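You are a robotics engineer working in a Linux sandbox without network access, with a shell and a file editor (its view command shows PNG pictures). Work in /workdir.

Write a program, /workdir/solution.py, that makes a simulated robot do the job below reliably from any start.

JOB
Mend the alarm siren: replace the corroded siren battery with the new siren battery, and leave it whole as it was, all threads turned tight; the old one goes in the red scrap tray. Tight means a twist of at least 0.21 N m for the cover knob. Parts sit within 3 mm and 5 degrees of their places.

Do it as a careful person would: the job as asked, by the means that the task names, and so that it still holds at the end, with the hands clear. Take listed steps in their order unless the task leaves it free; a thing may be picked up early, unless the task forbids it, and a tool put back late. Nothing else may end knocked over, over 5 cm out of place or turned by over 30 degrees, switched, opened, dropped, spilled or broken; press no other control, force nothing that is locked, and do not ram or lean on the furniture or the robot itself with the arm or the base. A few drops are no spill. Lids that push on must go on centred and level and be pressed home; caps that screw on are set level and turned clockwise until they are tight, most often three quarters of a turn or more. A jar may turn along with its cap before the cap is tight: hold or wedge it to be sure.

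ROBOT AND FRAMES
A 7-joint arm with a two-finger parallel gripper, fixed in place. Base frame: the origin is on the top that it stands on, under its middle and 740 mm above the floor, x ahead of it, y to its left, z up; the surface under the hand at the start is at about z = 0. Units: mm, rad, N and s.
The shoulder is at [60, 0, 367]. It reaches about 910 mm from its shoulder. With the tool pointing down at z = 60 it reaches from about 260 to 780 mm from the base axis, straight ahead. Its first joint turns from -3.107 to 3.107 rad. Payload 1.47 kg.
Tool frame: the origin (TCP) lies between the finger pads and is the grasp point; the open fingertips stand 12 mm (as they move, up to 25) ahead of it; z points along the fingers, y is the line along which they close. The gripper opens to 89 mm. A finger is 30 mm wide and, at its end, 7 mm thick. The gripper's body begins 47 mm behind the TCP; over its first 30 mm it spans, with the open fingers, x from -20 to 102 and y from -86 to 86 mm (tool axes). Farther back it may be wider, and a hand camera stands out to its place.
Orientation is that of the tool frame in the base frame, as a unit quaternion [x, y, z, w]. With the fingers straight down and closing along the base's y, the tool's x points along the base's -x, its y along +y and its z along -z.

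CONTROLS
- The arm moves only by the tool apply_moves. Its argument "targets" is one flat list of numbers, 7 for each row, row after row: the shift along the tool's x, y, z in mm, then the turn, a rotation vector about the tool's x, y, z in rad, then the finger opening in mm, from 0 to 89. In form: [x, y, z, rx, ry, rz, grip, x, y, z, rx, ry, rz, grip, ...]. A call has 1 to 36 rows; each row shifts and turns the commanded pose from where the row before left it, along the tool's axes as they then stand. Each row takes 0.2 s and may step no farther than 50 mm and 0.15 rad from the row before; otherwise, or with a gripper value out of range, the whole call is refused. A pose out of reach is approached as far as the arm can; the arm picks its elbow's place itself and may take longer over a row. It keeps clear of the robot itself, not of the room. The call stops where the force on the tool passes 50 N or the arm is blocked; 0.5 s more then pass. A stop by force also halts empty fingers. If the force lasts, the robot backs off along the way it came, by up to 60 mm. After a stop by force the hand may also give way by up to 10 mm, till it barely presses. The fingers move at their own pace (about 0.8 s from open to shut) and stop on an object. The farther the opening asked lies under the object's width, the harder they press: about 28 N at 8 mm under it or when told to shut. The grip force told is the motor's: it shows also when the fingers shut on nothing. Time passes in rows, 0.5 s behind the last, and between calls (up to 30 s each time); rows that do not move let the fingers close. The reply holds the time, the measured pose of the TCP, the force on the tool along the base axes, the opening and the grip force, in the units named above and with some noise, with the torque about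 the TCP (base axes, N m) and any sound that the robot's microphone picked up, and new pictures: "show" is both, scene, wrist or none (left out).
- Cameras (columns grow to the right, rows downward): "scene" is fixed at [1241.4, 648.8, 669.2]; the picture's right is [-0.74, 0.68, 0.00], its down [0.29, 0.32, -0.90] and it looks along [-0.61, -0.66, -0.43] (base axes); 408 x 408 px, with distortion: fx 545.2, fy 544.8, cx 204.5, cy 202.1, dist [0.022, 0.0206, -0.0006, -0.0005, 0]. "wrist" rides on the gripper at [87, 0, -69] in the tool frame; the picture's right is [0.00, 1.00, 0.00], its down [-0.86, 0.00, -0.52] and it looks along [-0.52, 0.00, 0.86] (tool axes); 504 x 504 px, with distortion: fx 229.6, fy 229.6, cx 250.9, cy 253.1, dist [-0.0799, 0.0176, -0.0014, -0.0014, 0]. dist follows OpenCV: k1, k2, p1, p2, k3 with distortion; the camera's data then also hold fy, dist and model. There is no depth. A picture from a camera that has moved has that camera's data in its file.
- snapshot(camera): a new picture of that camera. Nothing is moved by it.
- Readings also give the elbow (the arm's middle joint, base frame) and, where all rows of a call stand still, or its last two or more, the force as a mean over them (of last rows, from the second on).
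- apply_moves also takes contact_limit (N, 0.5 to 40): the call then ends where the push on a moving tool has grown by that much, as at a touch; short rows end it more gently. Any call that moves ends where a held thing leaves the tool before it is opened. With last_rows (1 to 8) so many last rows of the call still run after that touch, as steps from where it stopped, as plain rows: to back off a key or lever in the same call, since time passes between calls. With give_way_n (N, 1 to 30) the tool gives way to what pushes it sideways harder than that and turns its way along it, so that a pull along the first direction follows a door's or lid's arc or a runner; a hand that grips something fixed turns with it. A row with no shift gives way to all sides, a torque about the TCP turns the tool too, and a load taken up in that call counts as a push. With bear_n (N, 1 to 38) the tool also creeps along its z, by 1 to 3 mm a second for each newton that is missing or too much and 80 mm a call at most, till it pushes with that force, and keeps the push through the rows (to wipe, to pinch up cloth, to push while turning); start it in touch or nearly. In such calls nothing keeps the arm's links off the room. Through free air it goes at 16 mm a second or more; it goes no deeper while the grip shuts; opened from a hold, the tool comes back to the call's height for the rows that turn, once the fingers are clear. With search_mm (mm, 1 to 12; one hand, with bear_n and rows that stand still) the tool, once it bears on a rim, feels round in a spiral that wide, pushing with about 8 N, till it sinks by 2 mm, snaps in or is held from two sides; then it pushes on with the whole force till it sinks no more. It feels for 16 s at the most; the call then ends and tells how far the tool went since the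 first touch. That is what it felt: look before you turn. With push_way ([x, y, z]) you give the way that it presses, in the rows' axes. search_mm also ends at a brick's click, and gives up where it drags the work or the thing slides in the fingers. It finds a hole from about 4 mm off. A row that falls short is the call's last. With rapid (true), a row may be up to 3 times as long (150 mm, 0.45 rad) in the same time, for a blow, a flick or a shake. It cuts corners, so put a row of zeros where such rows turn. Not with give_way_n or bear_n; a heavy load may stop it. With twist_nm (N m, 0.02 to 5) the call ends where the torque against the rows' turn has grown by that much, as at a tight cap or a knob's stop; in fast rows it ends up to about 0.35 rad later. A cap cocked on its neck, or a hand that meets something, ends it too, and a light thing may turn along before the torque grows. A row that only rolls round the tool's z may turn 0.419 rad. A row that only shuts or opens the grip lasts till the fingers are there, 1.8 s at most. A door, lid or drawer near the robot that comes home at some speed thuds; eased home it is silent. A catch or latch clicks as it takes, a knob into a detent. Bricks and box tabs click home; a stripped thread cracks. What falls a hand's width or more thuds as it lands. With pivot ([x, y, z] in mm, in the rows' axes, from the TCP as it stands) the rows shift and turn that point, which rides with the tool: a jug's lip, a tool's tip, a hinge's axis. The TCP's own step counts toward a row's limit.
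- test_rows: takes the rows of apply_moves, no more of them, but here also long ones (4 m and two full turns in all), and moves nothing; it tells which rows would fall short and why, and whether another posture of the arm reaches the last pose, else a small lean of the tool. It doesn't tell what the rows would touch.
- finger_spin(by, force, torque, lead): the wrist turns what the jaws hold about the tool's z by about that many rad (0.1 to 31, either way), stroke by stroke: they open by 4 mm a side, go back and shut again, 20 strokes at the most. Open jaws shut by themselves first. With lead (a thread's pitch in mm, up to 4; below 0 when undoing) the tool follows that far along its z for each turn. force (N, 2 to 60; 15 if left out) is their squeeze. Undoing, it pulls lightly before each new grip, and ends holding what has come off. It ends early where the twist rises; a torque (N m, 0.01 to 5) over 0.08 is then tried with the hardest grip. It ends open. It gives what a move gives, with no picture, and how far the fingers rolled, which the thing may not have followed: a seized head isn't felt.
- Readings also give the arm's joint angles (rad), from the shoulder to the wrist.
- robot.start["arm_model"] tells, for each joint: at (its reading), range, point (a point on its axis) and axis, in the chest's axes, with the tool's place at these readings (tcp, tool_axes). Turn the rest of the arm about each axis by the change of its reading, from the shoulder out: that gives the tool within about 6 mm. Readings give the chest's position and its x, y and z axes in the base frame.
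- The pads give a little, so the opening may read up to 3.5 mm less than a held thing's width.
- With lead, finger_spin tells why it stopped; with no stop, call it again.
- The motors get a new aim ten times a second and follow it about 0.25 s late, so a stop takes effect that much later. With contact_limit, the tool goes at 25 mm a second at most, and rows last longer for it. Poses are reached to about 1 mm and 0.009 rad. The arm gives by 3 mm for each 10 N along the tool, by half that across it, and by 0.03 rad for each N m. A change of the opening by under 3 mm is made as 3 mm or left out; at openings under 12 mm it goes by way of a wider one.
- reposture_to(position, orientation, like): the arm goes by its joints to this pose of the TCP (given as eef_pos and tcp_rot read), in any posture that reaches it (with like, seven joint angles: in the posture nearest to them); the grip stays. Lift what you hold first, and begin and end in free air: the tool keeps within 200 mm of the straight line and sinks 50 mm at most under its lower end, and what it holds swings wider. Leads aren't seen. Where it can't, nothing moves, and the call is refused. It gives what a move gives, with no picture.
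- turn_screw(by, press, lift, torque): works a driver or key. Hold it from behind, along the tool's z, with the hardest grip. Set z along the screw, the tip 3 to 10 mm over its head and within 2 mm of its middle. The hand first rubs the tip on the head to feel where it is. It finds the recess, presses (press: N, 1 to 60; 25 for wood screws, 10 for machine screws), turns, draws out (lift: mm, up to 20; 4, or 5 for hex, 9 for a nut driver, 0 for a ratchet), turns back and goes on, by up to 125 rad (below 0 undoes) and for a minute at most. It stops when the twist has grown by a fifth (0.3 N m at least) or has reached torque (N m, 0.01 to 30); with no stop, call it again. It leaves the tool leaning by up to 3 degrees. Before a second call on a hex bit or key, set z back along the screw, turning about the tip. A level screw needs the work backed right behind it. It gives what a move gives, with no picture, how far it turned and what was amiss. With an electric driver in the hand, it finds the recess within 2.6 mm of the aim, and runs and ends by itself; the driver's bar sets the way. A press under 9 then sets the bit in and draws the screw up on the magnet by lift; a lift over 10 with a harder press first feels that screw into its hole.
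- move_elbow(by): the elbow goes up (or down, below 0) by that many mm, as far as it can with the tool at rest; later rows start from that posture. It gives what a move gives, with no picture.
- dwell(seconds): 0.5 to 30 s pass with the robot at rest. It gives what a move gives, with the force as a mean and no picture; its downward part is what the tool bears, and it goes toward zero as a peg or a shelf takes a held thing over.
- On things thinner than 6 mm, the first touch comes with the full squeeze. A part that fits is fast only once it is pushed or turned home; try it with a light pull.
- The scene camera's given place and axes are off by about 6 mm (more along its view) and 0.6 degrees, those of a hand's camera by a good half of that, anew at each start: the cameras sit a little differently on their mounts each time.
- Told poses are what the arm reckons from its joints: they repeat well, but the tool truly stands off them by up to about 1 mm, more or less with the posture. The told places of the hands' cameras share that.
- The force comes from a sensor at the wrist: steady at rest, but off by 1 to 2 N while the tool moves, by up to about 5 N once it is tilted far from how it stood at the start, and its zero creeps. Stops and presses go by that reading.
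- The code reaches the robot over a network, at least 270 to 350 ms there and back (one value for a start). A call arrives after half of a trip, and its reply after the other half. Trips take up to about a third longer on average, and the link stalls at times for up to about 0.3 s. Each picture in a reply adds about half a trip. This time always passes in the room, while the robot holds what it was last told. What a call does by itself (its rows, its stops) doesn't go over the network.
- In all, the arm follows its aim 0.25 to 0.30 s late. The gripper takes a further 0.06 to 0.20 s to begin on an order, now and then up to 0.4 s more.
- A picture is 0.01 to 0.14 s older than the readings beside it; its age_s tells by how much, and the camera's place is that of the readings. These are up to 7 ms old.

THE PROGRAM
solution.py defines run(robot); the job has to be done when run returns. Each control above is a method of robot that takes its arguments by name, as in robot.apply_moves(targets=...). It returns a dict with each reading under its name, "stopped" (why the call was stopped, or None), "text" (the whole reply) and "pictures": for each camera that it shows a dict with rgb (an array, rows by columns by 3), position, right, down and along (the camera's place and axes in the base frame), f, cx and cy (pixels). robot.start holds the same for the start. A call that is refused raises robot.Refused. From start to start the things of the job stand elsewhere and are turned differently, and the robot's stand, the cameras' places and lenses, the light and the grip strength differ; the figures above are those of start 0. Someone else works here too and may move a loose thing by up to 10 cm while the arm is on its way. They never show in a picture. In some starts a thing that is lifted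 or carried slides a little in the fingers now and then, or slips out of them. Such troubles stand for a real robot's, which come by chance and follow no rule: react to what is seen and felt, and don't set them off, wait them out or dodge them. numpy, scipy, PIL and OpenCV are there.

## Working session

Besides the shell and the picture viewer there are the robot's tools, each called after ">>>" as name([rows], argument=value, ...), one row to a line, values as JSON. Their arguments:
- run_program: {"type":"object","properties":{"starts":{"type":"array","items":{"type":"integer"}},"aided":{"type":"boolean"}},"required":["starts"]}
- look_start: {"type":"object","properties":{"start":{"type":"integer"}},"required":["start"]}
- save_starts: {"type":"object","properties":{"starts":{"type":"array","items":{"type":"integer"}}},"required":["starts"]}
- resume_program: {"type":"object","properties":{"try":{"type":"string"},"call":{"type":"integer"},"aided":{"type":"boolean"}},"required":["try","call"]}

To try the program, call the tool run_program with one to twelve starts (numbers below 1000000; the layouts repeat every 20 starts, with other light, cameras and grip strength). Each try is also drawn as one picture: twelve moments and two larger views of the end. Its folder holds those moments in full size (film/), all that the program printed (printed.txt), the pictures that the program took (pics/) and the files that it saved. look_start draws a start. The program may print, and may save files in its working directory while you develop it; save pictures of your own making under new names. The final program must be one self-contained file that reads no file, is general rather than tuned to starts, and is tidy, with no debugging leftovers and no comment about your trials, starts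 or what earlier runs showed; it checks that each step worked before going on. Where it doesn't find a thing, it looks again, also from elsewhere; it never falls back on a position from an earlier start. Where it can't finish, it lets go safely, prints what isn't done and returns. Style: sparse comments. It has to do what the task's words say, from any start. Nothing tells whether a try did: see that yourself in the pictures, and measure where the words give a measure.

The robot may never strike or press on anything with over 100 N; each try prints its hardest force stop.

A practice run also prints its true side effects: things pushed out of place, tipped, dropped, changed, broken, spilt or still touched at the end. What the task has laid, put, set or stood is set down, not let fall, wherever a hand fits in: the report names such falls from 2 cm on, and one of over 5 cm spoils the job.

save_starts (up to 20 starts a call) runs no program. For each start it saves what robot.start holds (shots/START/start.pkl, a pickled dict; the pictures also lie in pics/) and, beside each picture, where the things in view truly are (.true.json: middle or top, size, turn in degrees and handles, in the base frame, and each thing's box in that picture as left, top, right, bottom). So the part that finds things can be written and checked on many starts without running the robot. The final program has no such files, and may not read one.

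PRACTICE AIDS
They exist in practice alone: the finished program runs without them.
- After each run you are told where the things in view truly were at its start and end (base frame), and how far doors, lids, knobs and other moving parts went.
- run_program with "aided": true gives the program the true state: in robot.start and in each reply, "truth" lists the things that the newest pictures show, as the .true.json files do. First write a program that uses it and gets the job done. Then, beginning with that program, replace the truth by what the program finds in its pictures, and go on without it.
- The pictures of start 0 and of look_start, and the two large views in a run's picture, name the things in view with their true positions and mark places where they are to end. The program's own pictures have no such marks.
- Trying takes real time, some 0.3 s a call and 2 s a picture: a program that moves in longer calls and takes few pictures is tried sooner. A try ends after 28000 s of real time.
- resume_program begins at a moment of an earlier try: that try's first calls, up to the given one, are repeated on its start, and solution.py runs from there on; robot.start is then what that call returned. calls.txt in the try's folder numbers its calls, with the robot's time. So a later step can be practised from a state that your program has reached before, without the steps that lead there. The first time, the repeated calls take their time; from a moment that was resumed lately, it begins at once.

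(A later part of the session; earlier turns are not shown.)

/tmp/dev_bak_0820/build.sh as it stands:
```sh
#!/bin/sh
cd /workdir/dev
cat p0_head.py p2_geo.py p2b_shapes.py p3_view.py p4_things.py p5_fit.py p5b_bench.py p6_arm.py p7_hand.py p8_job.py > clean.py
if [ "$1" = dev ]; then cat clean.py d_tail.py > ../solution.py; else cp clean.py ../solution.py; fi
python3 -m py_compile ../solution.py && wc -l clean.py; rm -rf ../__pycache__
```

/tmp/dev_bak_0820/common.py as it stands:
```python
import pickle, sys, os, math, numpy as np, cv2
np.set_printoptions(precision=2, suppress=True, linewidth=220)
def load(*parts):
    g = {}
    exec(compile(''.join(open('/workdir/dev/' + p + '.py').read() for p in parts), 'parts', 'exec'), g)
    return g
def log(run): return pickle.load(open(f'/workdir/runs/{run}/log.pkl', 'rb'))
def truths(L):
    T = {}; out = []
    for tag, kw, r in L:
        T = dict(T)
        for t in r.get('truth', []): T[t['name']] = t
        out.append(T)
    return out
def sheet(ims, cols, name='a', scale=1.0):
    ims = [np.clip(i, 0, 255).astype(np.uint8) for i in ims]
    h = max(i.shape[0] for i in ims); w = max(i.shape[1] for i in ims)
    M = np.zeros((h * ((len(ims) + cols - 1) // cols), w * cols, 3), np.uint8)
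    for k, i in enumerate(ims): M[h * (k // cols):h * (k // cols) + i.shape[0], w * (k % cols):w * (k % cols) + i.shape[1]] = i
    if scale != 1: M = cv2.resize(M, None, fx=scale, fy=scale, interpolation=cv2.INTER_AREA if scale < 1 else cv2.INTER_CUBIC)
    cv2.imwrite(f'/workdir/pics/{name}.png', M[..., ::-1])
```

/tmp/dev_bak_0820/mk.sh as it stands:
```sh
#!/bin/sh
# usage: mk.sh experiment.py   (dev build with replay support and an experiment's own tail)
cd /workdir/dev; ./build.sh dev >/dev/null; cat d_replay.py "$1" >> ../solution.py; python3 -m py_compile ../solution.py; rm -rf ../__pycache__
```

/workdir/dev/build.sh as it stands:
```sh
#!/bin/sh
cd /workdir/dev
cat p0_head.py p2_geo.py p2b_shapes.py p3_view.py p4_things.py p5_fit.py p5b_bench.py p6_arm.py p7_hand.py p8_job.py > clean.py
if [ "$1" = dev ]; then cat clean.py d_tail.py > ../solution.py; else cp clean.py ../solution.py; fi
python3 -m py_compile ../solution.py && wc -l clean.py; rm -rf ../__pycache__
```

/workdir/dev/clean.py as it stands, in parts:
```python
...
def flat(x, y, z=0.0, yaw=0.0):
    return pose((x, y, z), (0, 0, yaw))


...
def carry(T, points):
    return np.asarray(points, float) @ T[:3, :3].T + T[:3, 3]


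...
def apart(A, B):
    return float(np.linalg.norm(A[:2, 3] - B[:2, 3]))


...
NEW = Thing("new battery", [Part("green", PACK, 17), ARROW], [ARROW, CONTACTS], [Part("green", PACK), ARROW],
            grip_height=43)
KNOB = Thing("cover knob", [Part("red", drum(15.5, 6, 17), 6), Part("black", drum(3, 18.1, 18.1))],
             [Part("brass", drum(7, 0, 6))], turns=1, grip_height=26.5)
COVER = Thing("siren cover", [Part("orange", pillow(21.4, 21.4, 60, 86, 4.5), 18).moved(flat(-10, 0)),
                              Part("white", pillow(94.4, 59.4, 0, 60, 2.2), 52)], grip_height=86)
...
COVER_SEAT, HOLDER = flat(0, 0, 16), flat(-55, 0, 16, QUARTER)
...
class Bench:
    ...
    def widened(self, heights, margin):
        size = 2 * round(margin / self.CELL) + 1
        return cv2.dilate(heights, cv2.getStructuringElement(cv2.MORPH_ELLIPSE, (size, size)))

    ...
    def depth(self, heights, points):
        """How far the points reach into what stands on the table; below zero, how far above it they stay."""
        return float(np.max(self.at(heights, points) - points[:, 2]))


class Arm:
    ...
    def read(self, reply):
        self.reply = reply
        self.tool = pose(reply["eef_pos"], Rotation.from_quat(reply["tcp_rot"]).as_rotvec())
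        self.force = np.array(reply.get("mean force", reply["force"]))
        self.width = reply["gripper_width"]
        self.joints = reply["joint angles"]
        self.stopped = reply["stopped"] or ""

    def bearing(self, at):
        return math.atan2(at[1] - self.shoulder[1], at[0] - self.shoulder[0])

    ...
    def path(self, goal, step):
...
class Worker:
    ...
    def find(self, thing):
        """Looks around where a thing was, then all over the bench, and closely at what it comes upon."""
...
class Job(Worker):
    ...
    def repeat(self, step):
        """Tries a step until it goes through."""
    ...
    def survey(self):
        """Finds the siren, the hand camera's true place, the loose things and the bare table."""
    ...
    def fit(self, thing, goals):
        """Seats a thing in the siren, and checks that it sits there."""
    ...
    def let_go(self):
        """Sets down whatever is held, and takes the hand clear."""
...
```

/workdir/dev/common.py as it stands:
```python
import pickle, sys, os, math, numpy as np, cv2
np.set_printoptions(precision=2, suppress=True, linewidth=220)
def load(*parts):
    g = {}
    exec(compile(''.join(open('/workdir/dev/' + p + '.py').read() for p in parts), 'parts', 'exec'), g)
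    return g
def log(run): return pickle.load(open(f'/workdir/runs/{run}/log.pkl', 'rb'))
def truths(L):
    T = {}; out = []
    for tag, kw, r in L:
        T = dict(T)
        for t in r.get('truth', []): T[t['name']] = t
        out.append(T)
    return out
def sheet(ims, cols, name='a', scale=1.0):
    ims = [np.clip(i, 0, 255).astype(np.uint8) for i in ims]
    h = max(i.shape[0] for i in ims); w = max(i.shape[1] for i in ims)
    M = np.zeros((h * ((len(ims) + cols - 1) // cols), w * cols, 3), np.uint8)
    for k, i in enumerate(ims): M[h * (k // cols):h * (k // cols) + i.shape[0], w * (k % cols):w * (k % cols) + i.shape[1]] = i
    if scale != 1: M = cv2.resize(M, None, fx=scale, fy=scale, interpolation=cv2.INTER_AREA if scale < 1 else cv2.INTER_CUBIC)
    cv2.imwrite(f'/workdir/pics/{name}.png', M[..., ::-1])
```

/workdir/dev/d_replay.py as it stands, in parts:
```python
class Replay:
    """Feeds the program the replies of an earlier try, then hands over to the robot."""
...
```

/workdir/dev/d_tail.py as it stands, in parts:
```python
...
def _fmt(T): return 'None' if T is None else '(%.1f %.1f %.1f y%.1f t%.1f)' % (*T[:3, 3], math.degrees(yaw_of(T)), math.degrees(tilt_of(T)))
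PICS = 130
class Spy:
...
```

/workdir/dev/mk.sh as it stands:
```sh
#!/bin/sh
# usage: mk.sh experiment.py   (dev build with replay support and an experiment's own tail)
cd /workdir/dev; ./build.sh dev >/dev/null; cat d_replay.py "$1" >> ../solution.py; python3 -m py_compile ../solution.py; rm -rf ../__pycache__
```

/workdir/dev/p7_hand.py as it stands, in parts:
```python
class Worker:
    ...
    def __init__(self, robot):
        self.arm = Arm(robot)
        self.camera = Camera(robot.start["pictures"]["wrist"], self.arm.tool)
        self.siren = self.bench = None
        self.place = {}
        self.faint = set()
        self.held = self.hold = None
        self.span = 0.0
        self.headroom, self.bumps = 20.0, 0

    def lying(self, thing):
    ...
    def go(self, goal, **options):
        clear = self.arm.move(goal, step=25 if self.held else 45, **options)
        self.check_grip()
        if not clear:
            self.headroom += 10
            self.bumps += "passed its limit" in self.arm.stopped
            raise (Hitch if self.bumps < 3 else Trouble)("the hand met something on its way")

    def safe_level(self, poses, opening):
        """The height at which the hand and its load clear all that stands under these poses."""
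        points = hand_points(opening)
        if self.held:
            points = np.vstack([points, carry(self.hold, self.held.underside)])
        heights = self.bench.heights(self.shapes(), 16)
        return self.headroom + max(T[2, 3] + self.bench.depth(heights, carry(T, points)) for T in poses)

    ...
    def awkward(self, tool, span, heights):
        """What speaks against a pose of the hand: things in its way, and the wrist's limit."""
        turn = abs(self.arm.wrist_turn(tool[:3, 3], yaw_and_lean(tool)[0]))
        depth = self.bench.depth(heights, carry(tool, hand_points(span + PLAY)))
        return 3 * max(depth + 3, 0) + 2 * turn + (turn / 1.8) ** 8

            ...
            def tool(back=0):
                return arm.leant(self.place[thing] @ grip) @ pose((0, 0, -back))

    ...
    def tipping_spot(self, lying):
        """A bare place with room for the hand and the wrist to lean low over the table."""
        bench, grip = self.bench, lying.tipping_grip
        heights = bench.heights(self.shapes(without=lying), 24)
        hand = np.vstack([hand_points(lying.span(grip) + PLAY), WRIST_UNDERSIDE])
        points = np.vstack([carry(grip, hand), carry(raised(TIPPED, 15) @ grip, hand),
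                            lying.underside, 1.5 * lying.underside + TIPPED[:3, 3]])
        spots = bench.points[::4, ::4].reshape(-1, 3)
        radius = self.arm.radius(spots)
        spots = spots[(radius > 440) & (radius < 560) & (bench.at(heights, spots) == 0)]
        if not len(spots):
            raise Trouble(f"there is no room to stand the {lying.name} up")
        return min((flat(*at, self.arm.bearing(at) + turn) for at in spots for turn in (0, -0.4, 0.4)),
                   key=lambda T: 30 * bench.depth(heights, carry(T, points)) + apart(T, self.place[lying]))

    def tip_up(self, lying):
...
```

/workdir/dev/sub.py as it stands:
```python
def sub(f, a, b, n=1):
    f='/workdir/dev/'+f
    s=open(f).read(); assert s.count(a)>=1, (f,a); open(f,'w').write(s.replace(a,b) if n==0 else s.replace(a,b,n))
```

```bash
cd /workdir/dev; cat tr.sh; grep -n "FOUND new" /workdir/runs/035_start403/trace.txt | cut -c1-100; awk '$1>=275 && $1<=335 || /FOUND|follow|hold/ && p {print} $1>=275&&$1<=335{p=1} $1>335&&$1<999{p=0}' /workdir/runs/035_start403/trace.txt | cut -c1-230 | tail -75
```

```text
#!/bin/sh
# usage: tr.sh run from to [cols] [truth prefix]
awk -v a="$2" -v b="$3" '/^[0-9]/{n=$1} n>=a && n<=b' /workdir/runs/$1/trace.txt | grep -v "\.reach \|look_around" | sed "s/Tz [-0-9.]* //; s/{'show': 'wrist'}//; s/j7 [-0-9.]* //; s/: the force on the tool changed.*|/ TOUCH |/; s/'contact_limit': /cl/; s/stand_up\.//; s/  */ /g" | python3 -c "
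import sys,re
for l in sys.stdin:
    l=l.rstrip()
    if '|' in l:
        a,b=l.split('|',1); w=a.split(' ',2); w[1]='.'.join(w[1].split('.')[-3:])
        l=' '.join(w)+' '.join(re.findall(r'${5:-XXX}\[[^]]*\]/\S*',b))+' '+' '.join(re.findall(r'hear.*',b))
    print(l[:${4:-170}])"
250:   FOUND new battery posture 2 (300.4 531.0 0.0 y-4.1 t0.0) ([300.0, 532.0, 15.0], -45.0, 90)
289:   FOUND new battery posture 2 (473.0 -168.2 0.0 y-22.0 t0.0) ([473.0, -168.0, 15.0], -64.0, 90)
328:   FOUND new battery posture 0 (558.0 -205.4 0.0 y67.4 t0.0) ([559.0, -204.0, 22.0], -22.0, 0)
356:   FOUND new battery posture 2 (484.6 43.4 2.1 y111.9 t0.0) ([485.0, 43.0, 17.0], 85.0, 87)
383:   FOUND new battery posture 2 (485.7 41.8 0.0 y110.4 t0.0) ([486.0, 43.0, 17.0], 85.0, 87)
275 fit.take.straddle.reach t872 [558.6, -204.5, 72.6] yaw-112.3 [-0.002, -0.001] F [-0.2, -0.6, 0.1] Tz 0.0 w 51.7 j7 1.389    | 
276 fit.take.straddle.reach t873 [558.8, -205.7, 73.5] yaw-112.3 [-0.002, -0.001] F [-0.2, -0.1, -0.3] Tz 0.0 w 51.7 j7 1.388    | 
277 fit.take.straddle t875 [557.3, -205.3, 42.7] yaw-112.3 [-0.002, -0.001] F [0.0, -0.4, 0.2] Tz -0.01 w 51.7 j7 1.37 {'contact_limit': 5}   | 
278 fit.take.straddle.unmoved t876 [557.3, -205.3, 42.5] yaw-112.3 [-0.002, -0.001] F [0.1, -0.1, -0.2] Tz -0.01 w 51.7 j7 1.37 {'show': 'wrist'}   | new[559, -204, 22]/-22/0 sir[36, 417, 43]/-90/0 cov[184, 348, 9]/84/0
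   follow new battery True m0.98 f0.97 (558.4 -205.1 0.0 y67.8 t0.0)
279 fit.take.fingers t878 [557.4, -205.3, 42.6] yaw-112.3 [-0.002, -0.001] F [-0.4, -0.4, 0.5] Tz 0.01 w 30.0 j7 1.37    | 
280 fit._slip_hover.hover.travel.cross.go t891 [557.8, -206.0, 348.0] yaw-112.4 [-0.002, -0.001] F [-0.4, -0.5, -1.6] Tz 0.0 w 30.0 j7 1.51 {'contact_limit': 12}   | 
281 fit._slip_hover.hover.travel.cross.go t895 [460.1, 30.6, 349.1] yaw1.8 [0.002, -0.002] F [0.0, -0.5, 0.2] Tz 0.01 w 0.0 j7 0.073   stopped in row 15: the held thing left the tool; the commanded pose is now the measured one |  
282 fit._slip_hover.hover.travel.cross.go.check_grip t896 [460.0, 30.7, 349.0] yaw1.8 [0.002, -0.002] F [-0.1, -0.6, -0.2] Tz 0.0 w 0.0 j7 0.073    | 
283 fit._slip_hover.hover.travel.cross.go.check_grip.search.find.look_around.travel.cross.go t901 [423.9, -10.9, 261.1] yaw-136.7 [-0.001, 0.004] F [-0.2, -0.5, -0.1] Tz -0.01 w 88.7 j7 2.323    | 
284 fit._slip_hover.hover.travel.cross.go.check_grip.search.find.look_around.travel.go t906 [424.0, -11.6, 137.7] yaw-136.7 [-0.001, 0.004] F [-0.1, -0.5, 0.3] Tz -0.01 w 88.7 j7 2.356 {'contact_limit': 6}   | 
285 fit._slip_hover.hover.travel.cross.go.check_grip.search.find.look_around.view_past_load t908 [423.8, -11.6, 137.4] yaw-136.7 [-0.001, 0.004] F [-0.3, -0.3, 0.2] Tz -0.01 w 88.7 j7 2.356 {'show': 'wrist'}   | new[485, 43, 17]/8
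286 fit._slip_hover.hover.travel.cross.go.check_grip.search.find.look_around.travel.cross.go t916 [423.8, -11.4, 317.3] yaw-136.7 [-0.001, 0.004] F [-0.3, -0.5, -0.2] Tz -0.01 w 88.7 j7 2.318 {'contact_limit': 12}   | 
287 fit._slip_hover.hover.travel.cross.go.check_grip.search.find.look_around.travel.cross.go t919 [501.6, -5.5, 317.3] yaw-45.8 [0.0, -0.004] F [-0.3, -0.6, -0.1] Tz -0.01 w 88.7 j7 0.791    | 
288 fit._slip_hover.hover.travel.cross.go.check_grip.search.find.look_around.view_past_load t920 [501.4, -5.4, 317.6] yaw-45.9 [0.0, -0.004] F [-0.4, -0.3, 0.4] Tz 0.0 w 88.7 j7 0.794 {'show': 'wrist'}   | new[485, 43, 17]/85/87 s
289 fit._slip_hover.hover.travel.cross.go.check_grip.search.find.look_around.travel.cross.go t924 [495.8, 72.4, 317.0] yaw54.4 [-0.003, -0.004] F [-0.6, -0.6, 0.1] Tz 0.0 w 88.7 j7 -0.782    | 
290 fit._slip_hover.hover.travel.cross.go.check_grip.search.find.look_around.view_past_load t925 [495.5, 72.4, 317.3] yaw54.3 [-0.003, -0.004] F [-0.2, -0.7, 0.1] Tz 0.01 w 88.7 j7 -0.778 {'show': 'wrist'}   | new[485, 43, 17]/85/
291 fit._slip_hover.hover.travel.cross.go.check_grip.search.find.look_around.travel.cross.go t928 [417.5, 66.3, 317.5] yaw145.4 [0.004, -0.001] F [-0.3, -0.7, 0.3] Tz -0.01 w 88.7 j7 -2.318    | 
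292 fit._slip_hover.hover.travel.cross.go.check_grip.search.find.look_around.travel.go t936 [417.6, 65.9, 136.9] yaw145.4 [0.002, -0.001] F [-0.3, -0.4, 0.3] Tz 0.0 w 88.7 j7 -2.361 {'contact_limit': 6}   | 
293 fit._slip_hover.hover.travel.cross.go.check_grip.search.find.look_around.view_past_load t938 [417.7, 65.9, 137.2] yaw145.4 [0.003, -0.003] F [-0.5, -0.4, 0.2] Tz -0.01 w 88.7 j7 -2.36 {'show': 'wrist'}   | new[485, 43, 17]/85/
   FOUND new battery posture 2 (484.6 43.4 2.1 y111.9 t0.0) ([485.0, 43.0, 17.0], 85.0, 87)
294 stand_up.tip_up.take.straddle.travel.cross.go t964 [417.8, 66.2, 304.3] yaw145.4 [0.004, -0.001] F [-0.2, -0.6, 0.2] Tz -0.01 w 88.7 j7 -2.316 {'contact_limit': 12}   | 
295 stand_up.tip_up.take.straddle.travel.cross.go t968 [484.6, 43.3, 304.2] yaw22.0 [-0.002, 0.002] F [0.0, -0.5, -0.1] Tz 0.0 w 64.8 j7 -0.29    | 
296 stand_up.tip_up.take.straddle.travel.go t975 [485.2, 43.4, 170.6] yaw22.3 [0.006, 0.003] F [-0.3, -0.5, 0.0] Tz -0.01 w 64.8 j7 -0.286 {'contact_limit': 6}  stopped in row 4: the force on the tool changed by as much as was ask
297 stand_up.tip_up.take.straddle.travel.cross.go t981 [484.8, 43.4, 302.7] yaw21.8 [-0.0, 0.002] F [-0.2, -0.3, 0.0] Tz 0.0 w 64.8 j7 -0.283 {'contact_limit': 12}   | 
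298 stand_up.tip_up.take.straddle.travel.cross.go t982 [484.6, 43.4, 302.4] yaw21.8 [-0.002, -0.0] F [-0.4, -0.2, 0.0] Tz 0.0 w 64.8 j7 -0.283    | 
299 stand_up.tip_up.take.straddle.travel.go t989 [484.5, 43.3, 168.8] yaw21.8 [0.002, 0.0] F [-0.9, -0.9, 0.3] Tz 0.0 w 64.8 j7 -0.274 {'contact_limit': 6}  stopped in row 4: the force on the tool changed by as much as was asked; 
300 stand_up.tip_up.take.straddle.travel.cross.go t995 [484.1, 43.6, 312.4] yaw21.8 [-0.002, -0.0] F [0.0, -0.6, 0.1] Tz 0.0 w 64.8 j7 -0.283 {'contact_limit': 12}   | 
301 stand_up.tip_up.take.straddle.travel.cross.go t996 [484.2, 43.4, 311.4] yaw21.8 [-0.002, -0.0] F [-0.2, -0.6, 0.4] Tz 0.0 w 64.8 j7 -0.283    | 
302 stand_up.tip_up.take.straddle.travel.go t1003 [484.6, 43.4, 168.5] yaw22.3 [0.0, 0.0] F [-0.1, -0.6, 0.0] Tz 0.0 w 64.4 j7 -0.281 {'contact_limit': 6}  stopped in row 4: the force on the tool changed by as much as was asked; t
303 stand_up.tip_up.take.straddle.travel.cross.go t1010 [484.5, 43.6, 322.4] yaw22.3 [0.0, 0.0] F [-0.2, -0.4, 0.1] Tz -0.01 w 64.8 j7 -0.293 {'contact_limit': 12}   | 
304 stand_up.tip_up.take.straddle.travel.cross.go t1011 [484.4, 43.6, 322.4] yaw22.3 [-0.0, 0.002] F [-0.2, -0.5, 0.1] Tz -0.01 w 64.8 j7 -0.293    | 
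305 stand_up.tip_up.take.straddle.travel.go t1018 [485.3, 43.3, 166.9] yaw21.8 [0.008, 0.002] F [-1.6, -0.3, 2.2] Tz 0.04 w 64.8 j7 -0.276 {'contact_limit': 6}   | 
306 stand_up.tip_up.take.straddle t1020 [485.2, 43.4, 166.4] yaw21.8 [0.008, 0.002] F [-1.5, -0.2, 2.2] Tz 0.04 w 64.8 j7 -0.274 {'show': 'wrist'}   | new[486, 43, 17]/85/87 sir[36, 417, 43]/-90/0 cov[184, 348, 9]/84/0
   follow new battery False m0.46 f0.19 (484.6 43.4 2.1 y111.9 t0.0)
307 stand_up.tip_up.take.straddle.see.search.find.look_around.travel.cross.go t1027 [485.7, 43.7, 332.8] yaw21.8 [0.0, 0.0] F [-0.5, -0.4, 0.1] Tz -0.02 w 64.8 j7 -0.284 {'contact_limit': 12}   | 
308 stand_up.tip_up.take.straddle.see.search.find.look_around.travel.cross.go t1031 [442.7, 78.2, 332.7] yaw146.8 [-0.001, -0.004] F [-0.2, -0.4, 0.3] Tz 0.0 w 88.7 j7 -2.335    | 
309 stand_up.tip_up.take.straddle.see.search.find.look_around.travel.go t1038 [441.8, 77.9, 190.4] yaw146.5 [-0.003, -0.003] F [-0.4, -0.4, -0.1] Tz 0.0 w 88.7 j7 -2.347 {'contact_limit': 6}   | 
310 stand_up.tip_up.take.straddle.see.search.find.look_around.view_past_load t1039 [441.7, 77.9, 190.5] yaw146.5 [-0.003, -0.003] F [-0.4, -0.4, 0.2] Tz -0.01 w 88.7 j7 -2.347 {'show': 'wrist'}   | new[486, 43, 17]/85/87 sir[36, 4
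311 stand_up.tip_up.take.straddle.see.search.find.look_around.travel.cross.go t1046 [441.8, 77.9, 347.5] yaw146.5 [-0.003, -0.003] F [-0.6, -0.1, 0.1] Tz -0.01 w 88.7 j7 -2.332 {'contact_limit': 12}   | 
312 stand_up.tip_up.take.straddle.see.search.find.look_around.travel.cross.go t1050 [519.4, 85.7, 347.5] yaw55.7 [-0.004, 0.003] F [-0.3, -0.4, 0.1] Tz -0.01 w 88.7 j7 -0.792    | 
313 stand_up.tip_up.take.straddle.see.search.find.look_around.view_past_load t1051 [519.4, 85.6, 347.5] yaw55.5 [-0.004, 0.003] F [-0.2, -0.4, 0.1] Tz -0.02 w 88.7 j7 -0.791 {'show': 'wrist'}   | new[486, 43, 17]/85/87 sir[36, 417
314 stand_up.tip_up.take.straddle.see.search.find.look_around.travel.cross.go t1054 [527.7, 8.7, 347.2] yaw-44.0 [-0.001, -0.002] F [-0.3, -0.2, 0.4] Tz -0.01 w 88.7 j7 0.787    | 
315 stand_up.tip_up.take.straddle.see.search.find.look_around.view_past_load t1055 [527.7, 8.5, 347.3] yaw-43.8 [-0.001, -0.002] F [-0.2, -0.3, 0.4] Tz -0.01 w 88.7 j7 0.784 {'show': 'wrist'}   | new[486, 43, 17]/85/87 sir[36, 417
316 stand_up.tip_up.take.straddle.see.search.find.look_around.travel.cross.go t1059 [449.8, 0.8, 346.9] yaw-135.0 [0.002, 0.001] F [-0.5, -0.3, 0.3] Tz -0.01 w 88.7 j7 2.346    | 
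317 stand_up.tip_up.take.straddle.see.search.find.look_around.travel.go t1062 [450.0, 0.6, 295.9] yaw-135.0 [0.001, 0.003] F [-0.5, -0.3, 0.5] Tz 0.0 w 88.7 j7 2.346 {'contact_limit': 6}   | 
318 stand_up.tip_up.take.straddle.see.search.find.look_around.view_past_load t1063 [450.0, 0.6, 295.9] yaw-135.0 [0.001, 0.003] F [-0.3, -0.5, 0.4] Tz 0.0 w 88.7 j7 2.346 {'show': 'wrist'}   | new[486, 43, 17]/85/87 sir[36, 417, 4
   FOUND new battery posture 2 (485.7 41.8 0.0 y110.4 t0.0) ([486.0, 43.0, 17.0], 85.0, 87)
319 stand_up.tip_up.take.straddle.travel.cross.go t1086 [449.8, 0.4, 340.7] yaw-135.0 [0.002, 0.001] F [-0.4, -0.5, 0.6] Tz -0.01 w 88.7 j7 2.344 {'contact_limit': 12}   | 
320 stand_up.tip_up.take.straddle.travel.cross.go t1091 [486.0, 41.6, 341.1] yaw20.4 [-0.003, 0.004] F [-0.1, -0.8, 0.5] Tz -0.02 w 64.8 j7 -0.244    | 
321 stand_up.tip_up.take.straddle.travel.go t1099 [486.4, 41.4, 170.4] yaw20.5 [0.006, 0.003] F [-0.3, -0.8, 0.8] Tz -0.01 w 64.8 j7 -0.283 {'contact_limit': 6}  stopped in row 4: the force on the tool changed by as much as was as
322 stand_up.tip_up.take.straddle.travel.cross.go t1106 [485.3, 41.8, 332.2] yaw20.5 [-0.002, -0.0] F [-0.3, -0.3, 0.2] Tz -0.01 w 64.8 j7 -0.246 {'contact_limit': 12}   | 
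323 stand_up.tip_up.take.straddle.travel.cross.go t1107 [485.3, 41.8, 331.7] yaw20.5 [-0.004, 0.001] F [-0.4, -0.5, 0.2] Tz -0.01 w 64.8 j7 -0.246    | 
324 stand_up.tip_up.take.straddle.travel.go t1115 [486.4, 41.6, 169.7] yaw20.5 [0.004, 0.001] F [-1.1, -0.4, 0.1] Tz 0.0 w 64.8 j7 -0.278 {'contact_limit': 6}  stopped in row 4: the force on the tool changed by as much as was aske
325 stand_up.tip_up.take.straddle.travel.cross.go t1123 [485.9, 41.7, 342.4] yaw20.5 [0.004, 0.001] F [-0.4, -0.4, 0.2] Tz -0.01 w 64.8 j7 -0.248 {'contact_limit': 12}   | 
326 stand_up.tip_up.take.straddle.travel.cross.go t1124 [485.9, 41.7, 342.2] yaw20.5 [0.004, 0.001] F [-0.3, -0.4, 0.2] Tz -0.01 w 64.8 j7 -0.248    | 
327 stand_up.tip_up.take.straddle.travel.go t1132 [486.5, 41.3, 166.2] yaw20.5 [0.014, 0.002] F [-1.8, -0.7, 2.7] Tz 0.01 w 64.8 j7 -0.279 {'contact_limit': 6}   | 
328 stand_up.tip_up.take.straddle t1133 [486.2, 41.4, 165.7] yaw20.5 [0.01, 0.002] F [-1.5, -0.5, 2.2] Tz 0.02 w 64.8 j7 -0.279 {'show': 'wrist'}   | new[487, 42, 17]/86/87 sir[36, 417, 43]/-90/0 cov[184, 348, 9]/84/0
   follow new battery True m0.49 f0.21 (485.7 41.8 0.0 y110.4 t0.0)
329 stand_up.tip_up.take.straddle.go t1135 [485.9, 41.2, 159.9] yaw20.7 [0.008, -0.001] F [-0.5, 0.0, 0.3] Tz 0.0 w 64.8 j7 -0.278 {'contact_limit': 6}  stopped in row 1: the force on the tool changed by as much as was asked; the 
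330 stand_up.tip_up.take.straddle.travel.cross.go t1144 [485.6, 41.3, 358.9] yaw20.1 [-0.001, -0.004] F [-0.1, -0.5, 0.3] Tz -0.02 w 64.8 j7 -0.241 {'contact_limit': 12}   | 
331 stand_up.tip_up.take.straddle.travel.cross.go t1145 [485.5, 41.3, 358.5] yaw20.1 [-0.001, -0.004] F [-0.2, -0.5, 0.2] Tz -0.02 w 64.8 j7 -0.241    | 
332 stand_up.tip_up.take.straddle.travel.go t1154 [486.0, 42.6, 165.2] yaw20.5 [-0.004, -0.001] F [-0.6, -0.8, 0.6] Tz -0.01 w 64.8 j7 -0.274 {'contact_limit': 6}   | 
333 stand_up.tip_up.take.straddle t1155 [485.8, 42.5, 165.3] yaw20.5 [-0.002, 0.002] F [-0.4, -0.4, 0.0] Tz -0.02 w 64.8 j7 -0.274 {'show': 'wrist'}   | new[489, 41, 17]/86/87 sir[36, 417, 43]/-90/0 cov[184, 348, 9]/84/0
   follow new battery True m0.52 f0.31 (485.7 41.8 0.0 y110.4 t0.0)
334 stand_up.tip_up.take.straddle.go t1157 [486.5, 43.0, 159.3] yaw20.7 [0.006, 0.001] F [-0.4, -0.6, 0.2] Tz -0.01 w 64.8 j7 -0.274 {'contact_limit': 6}  stopped in row 1: the force on the tool changed by as much as was asked; th
335 stand_up.tip_up.take.straddle.travel.cross.go t1166 [485.8, 42.1, 368.6] yaw20.7 [0.004, -0.001] F [-0.3, -0.6, 0.0] Tz -0.01 w 64.8 j7 -0.253 {'contact_limit': 12}   | 
```

```bash
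cd /workdir/dev; cat d_replay.py; cat e13.py; cat > /tmp/ed.py <<'E'
import sys; sys.path.insert(0,'/workdir/dev')
from sub import sub
sub('p7_hand.py','''        self.headroom, self.bumps = 20.0, 0
''','''        self.blocked, self.bumps = [], 0
''')
sub('p7_hand.py','''            self.headroom += 10
''','''            self.blocked.append(self.arm.tool)
''')
sub('p7_hand.py','''        return self.headroom + max(T[2, 3]''','''        return 20 + 10 * len(self.blocked) + max(T[2, 3]''')
sub('p7_hand.py','''        """What speaks against a pose of the hand: things in its way, and the wrist's limit."""''','''        """What speaks against a pose of the hand: things seen or felt in its way, and the wrist's limit."""''')
sub('p7_hand.py','''        return 3 * max(depth + 3, 0) + 2 * turn''','''        met = sum(apart(T, tool) < 30 and T[:3, 0] @ tool[:3, 0] > 0.8 for T in self.blocked)
        return 3 * max(depth + 3, 0) + 200 * met + 2 * turn''')
sub('p7_hand.py','''        """A bare place with room for the hand and the wrist to lean low over the table."""''','''        """A bare place with room for the hand to lean low over the table, and a low way back to the siren."""''')
sub('p7_hand.py','''        return min((flat(*at, self.arm.bearing(at) + turn) for at in spots for turn in (0, -0.4, 0.4)),
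                   key=lambda T: 30 * bench.depth(heights, carry(T, points)) + apart(T, self.place[lying]))
''','''        tall = bench.widened(bench.others, 90)
        return min((flat(*at, self.arm.bearing(at) + turn) for at in spots for turn in (0, -0.4, 0.4)),
                   key=lambda T: 30 * bench.depth(heights, carry(T, points)) + apart(T, self.place[lying])
                   + bench.depth(tall, np.linspace(T[:3, 3], self.siren[:3, 3], 16)))
''')
E
python3 /tmp/ed.py; ./build.sh; grep -n headroom p*.py; sed -n 290,297p /workdir/runs/035_start403/calls.txt | cut -c1-120
```

```text
class Replay:
    """Feeds the program the replies of an earlier try, then hands over to the robot."""
    def __init__(s, robot, run, upto):
        s._r = robot; s.Refused = robot.Refused
        L = _pk.load(open(f'/workdir/runs/{run}/log.pkl', 'rb')); s.start = L[0][2]; s.todo = L[1:upto + 1]; s.last = s.start
    def __getattr__(s, name):
        def call(**kw):
            if not s.todo: return getattr(s._r, name)(**kw)
            if s.todo[0][1]['call'] == name: s.last = s.todo.pop(0)[2]
            return s.last
        return call
def _run(robot):
    robot.start.setdefault('arm_model', _pk.load(open('/workdir/shots/0/start.pkl', 'rb'))['arm_model'])
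    a = Arm(robot); a.grip = a.width
    print('before', a.joints, a.tool[:3, 3], a.twisted(1.6))
    f = robot._r.reposture_to
    def rp(**k):
        print('at rest', a.joints, a.tool[:3, 3])
        try: return f(**k)
        except Exception as e: print('refused', e); raise
    robot.reposture_to = rp
    a.untwist()
    print('after', a.joints, a.tool[:3, 3], a.reply['text'][:60], a.reply['text'][-200:])
1313 clean.py
290 924.9 s apply_moves
291 928.4 s apply_moves
292 936.5 s apply_moves
293 937.5 s apply_moves
294 964.0 s apply_moves
295 968.1 s apply_moves
296 974.8 s apply_moves
297 980.9 s apply_moves
```

```bash
cd /workdir/dev; grep -n "survey" /workdir/runs/035_start403/trace.txt | tail -2 | cut -c1-90; grep "follow siren cover\|follow cover knob" /workdir/runs/035_start403/trace.txt | tail -12 | cut -c1-100; cat > e14.py <<'E'
def _run(robot):
    L = _pk.load(open('/workdir/runs/035_start403/log.pkl', 'rb'))
    n = max(i for i, e in enumerate(L) if e[0].startswith('survey'))
    now = robot.start
    rp = Replay(robot, '035_start403', n); job = Job(rp); job.survey(); rp.todo = []
    job.arm.read(now); job.arm.aim = job.arm.tool.copy()
    job.place[COVER] = flat(36, 417, 0, math.radians(-90)); job.place[KNOB] = flat(184, 348); job.place[NEW] = flat(470, 35)
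    job.holder = job.siren @ HOLDER
    job.find(NEW)
    try: job.repeat(lambda: job.fit(NEW, [job.holder]))
    except Trouble as t: print('TROUBLE', t)
    job.let_go()
E
./mk.sh e14.py
```

```text
19:18 survey.look_around.view_past_load t39 [299.9, 379.4, 155.2] yaw-167.3 [-0.002, -0.00
21:   survey {'siren cover': '(310.1 349.4 16.0 y-90.0 t0.0)', 'cover knob': '(310.1 287.4
   follow cover knob False m0.60 f1.00 (31.0 269.7 0.0 y-24.6 t0.0)
   follow cover knob True m0.60 f1.00 (31.2 269.5 0.0 y-11.9 t0.0)
   follow cover knob True m1.00 f1.00 (31.0 269.8 0.0 y-11.9 t0.0)
   follow cover knob True m0.93 f1.00 (31.0 269.6 0.0 y-11.9 t0.0)
   follow cover knob True m1.00 f1.00 (183.9 347.7 0.0 y60.0 t0.0)
   follow siren cover True m0.97 f0.91 (310.3 349.7 16.0 y-90.0 t0.0)
   follow siren cover True m0.98 f0.91 (310.0 349.8 16.0 y-90.0 t0.0)
   follow siren cover True m0.92 f0.99 (309.9 349.8 16.0 y-90.0 t0.0)
   follow siren cover True m0.98 f0.88 (41.9 414.3 0.0 y-83.8 t0.0)
   follow siren cover True m0.98 f0.91 (41.4 414.3 0.0 y-83.9 t0.0)
   follow siren cover True m0.95 f0.98 (41.4 414.3 0.0 y-83.8 t0.0)
   follow siren cover True m0.98 f0.89 (35.9 416.5 0.0 y-90.4 t0.0)
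```

>>> resume_program(try="035_start403", call=293, aided=true)

```text
start 403: the program ran to its end; ended at 1395 s after 80 calls; force stops 0; side effects: none; picture: runs/036_start403/film.png
truly, at the start (base frame, mm): new siren battery middle [186.0, 508.0, 22.0], turned 137.0 degrees; siren cover middle [310.0, 350.0, 59.0], turned -90.0 degrees; cover knob middle [310.0, 288.0, 85.0], turned -90.0 degrees; scrap top [257.0, 648.0, 4.0], turned 60.0 degrees; red scrap tray middle [257.0, 648.0, 15.0], turned 60.0 degrees
truly, at the end (base frame, mm): new siren battery middle [495.0, 38.0, 17.0], turned 89.0 degrees; siren cover middle [36.0, 417.0, 43.0], turned -90.0 degrees; cover knob middle [184.0, 348.0, 9.0], turned 84.0 degrees; corroded siren battery middle [256.0, 648.0, 19.0], turned -79.0 degrees; scrap top [258.0, 652.0, 4.0], turned 62.0 degrees; leaflet middle [577.0, 271.0, 133.0], turned -91.0 degrees
   FOUND new battery posture 2 (485.2 43.4 0.0 y112.1 t0.0) ([485.0, 43.0, 17.0], 85.0, 87)
Trying again: the hand met something on its way.
Trying again: the hand met something on its way.
Trying again: the hand met something on its way.
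Trying again: the hand met something on its way.
Trying again: the hand met something on its way.
Trying again: the hand met something on its way.
Trying again: the hand met something on its way.
Trying again: the hand met something on its way.
Trying again: the hand met something on its way.
Trying again: the hand met something on its way.
   FOUND new battery posture 4 (498.1 37.5 0.0 y100.5 t0.0) ([495.0, 38.0, 17.0], 89.0, 87)
Trying again: the new battery has tipped over.
TROUBLE the hand met something on its way
```

```bash
cd /workdir/dev; grep -a "stopped in" /workdir/runs/036_start403/trace.txt | cut -c1-150; python3 - <<'E'
from t22 import *
L=log('036_start403'); idx=[i for i,(t,k,r) in enumerate(L) if 'wrist' in r.get('pictures',{}) and i>19]; print(idx)
sheet([L[i][2]['pictures']['wrist']['rgb'] for i in idx[:4]],2)
E
```

```text
13 stand_up.tip_up.take.straddle.travel.go.call t1010 [487.2, 43.5, 173.0] yaw22.3 [0.006, 0.003] F [-0.1, -0.7, 0.0] Tz -0.01 w 64.8 j7 -0.305 {'cont
16 stand_up.tip_up.take.straddle.travel.go.call t1028 [486.0, 43.8, 169.8] yaw112.3 [0.002, 0.003] F [-1.0, -0.6, 0.1] Tz -0.01 w 82.5 j7 -1.894 {'con
21 stand_up.tip_up.take.straddle.go.call t1057 [486.5, 41.8, 94.6] yaw-160.0 [0.002, 0.002] F [-0.3, -0.4, 0.3] Tz 0.0 w 64.8 j7 2.948 {'contact_limit
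26 stand_up.tip_up.take.straddle.go.call t1083 [487.9, 40.8, 150.6] yaw-70.4 [0.002, 0.003] F [-1.2, -1.3, 2.9] Tz -0.04 w 82.8 j7 1.323 {'contact_lim
31 stand_up.tip_up.take.straddle.go.call t1107 [487.9, 41.4, 151.9] yaw18.8 [0.002, -0.002] F [-0.4, -0.7, 0.4] Tz -0.01 w 64.8 j7 -0.241 {'contact_li
36 stand_up.tip_up.take.straddle.go.call t1137 [491.3, 38.6, 86.5] yaw-167.7 [-0.004, 0.004] F [-0.2, -0.7, -0.1] Tz -0.02 w 64.8 j7 3.04 {'contact_li
41 stand_up.tip_up.take.straddle.go.call t1171 [490.8, 37.7, 133.0] yaw102.3 [0.007, 0.002] F [-1.5, -0.5, 1.1] Tz 0.0 w 82.8 j7 -1.778 {'contact_limi
46 stand_up.tip_up.take.straddle.go.call t1202 [492.5, 38.7, 124.8] yaw-76.6 [0.01, 0.003] F [-1.2, -0.9, 0.9] Tz -0.01 w 82.8 j7 1.426 {'contact_limi
51 stand_up.tip_up.take.straddle.go.call t1231 [495.0, 38.9, 135.2] yaw12.3 [0.02, 0.002] F [-0.3, -0.1, 0.2] Tz -0.01 w 64.8 j7 -0.15 {'contact_limit
56 stand_up.tip_up.take.straddle.go.call t1266 [495.3, 39.0, 74.8] yaw-170.4 [0.001, 0.006] F [-0.4, -0.2, 0.0] Tz 0.0 w 64.8 j7 3.039 {'contact_limit
79 stand_up.tip_up.take.straddle.go.call t1394 [497.1, 37.5, 104.8] yaw100.5 [-0.001, -0.002] F [0.1, -0.5, 0.5] Tz -0.01 w 82.8 j7 -1.857 {'contact_l
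[20, 25, 30, 35, 40, 45, 50, 55, 60, 62, 66, 69, 71, 74, 78]
```

View /workdir/pics/a.png

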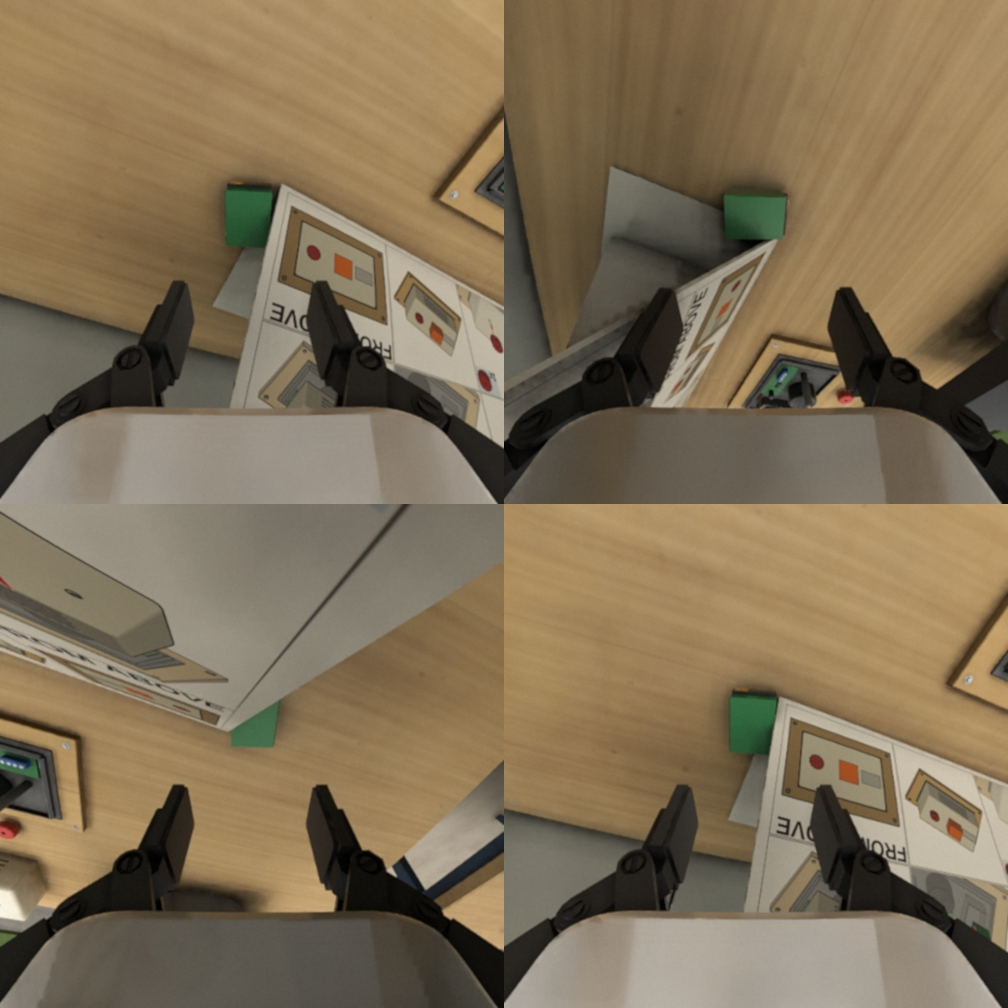

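```bash
cd /workdir/dev; sed -i 's/^PICS = 130/PICS = 260/' d_tail.py; ./build.sh dev
```

```text
1313 clean.py
```

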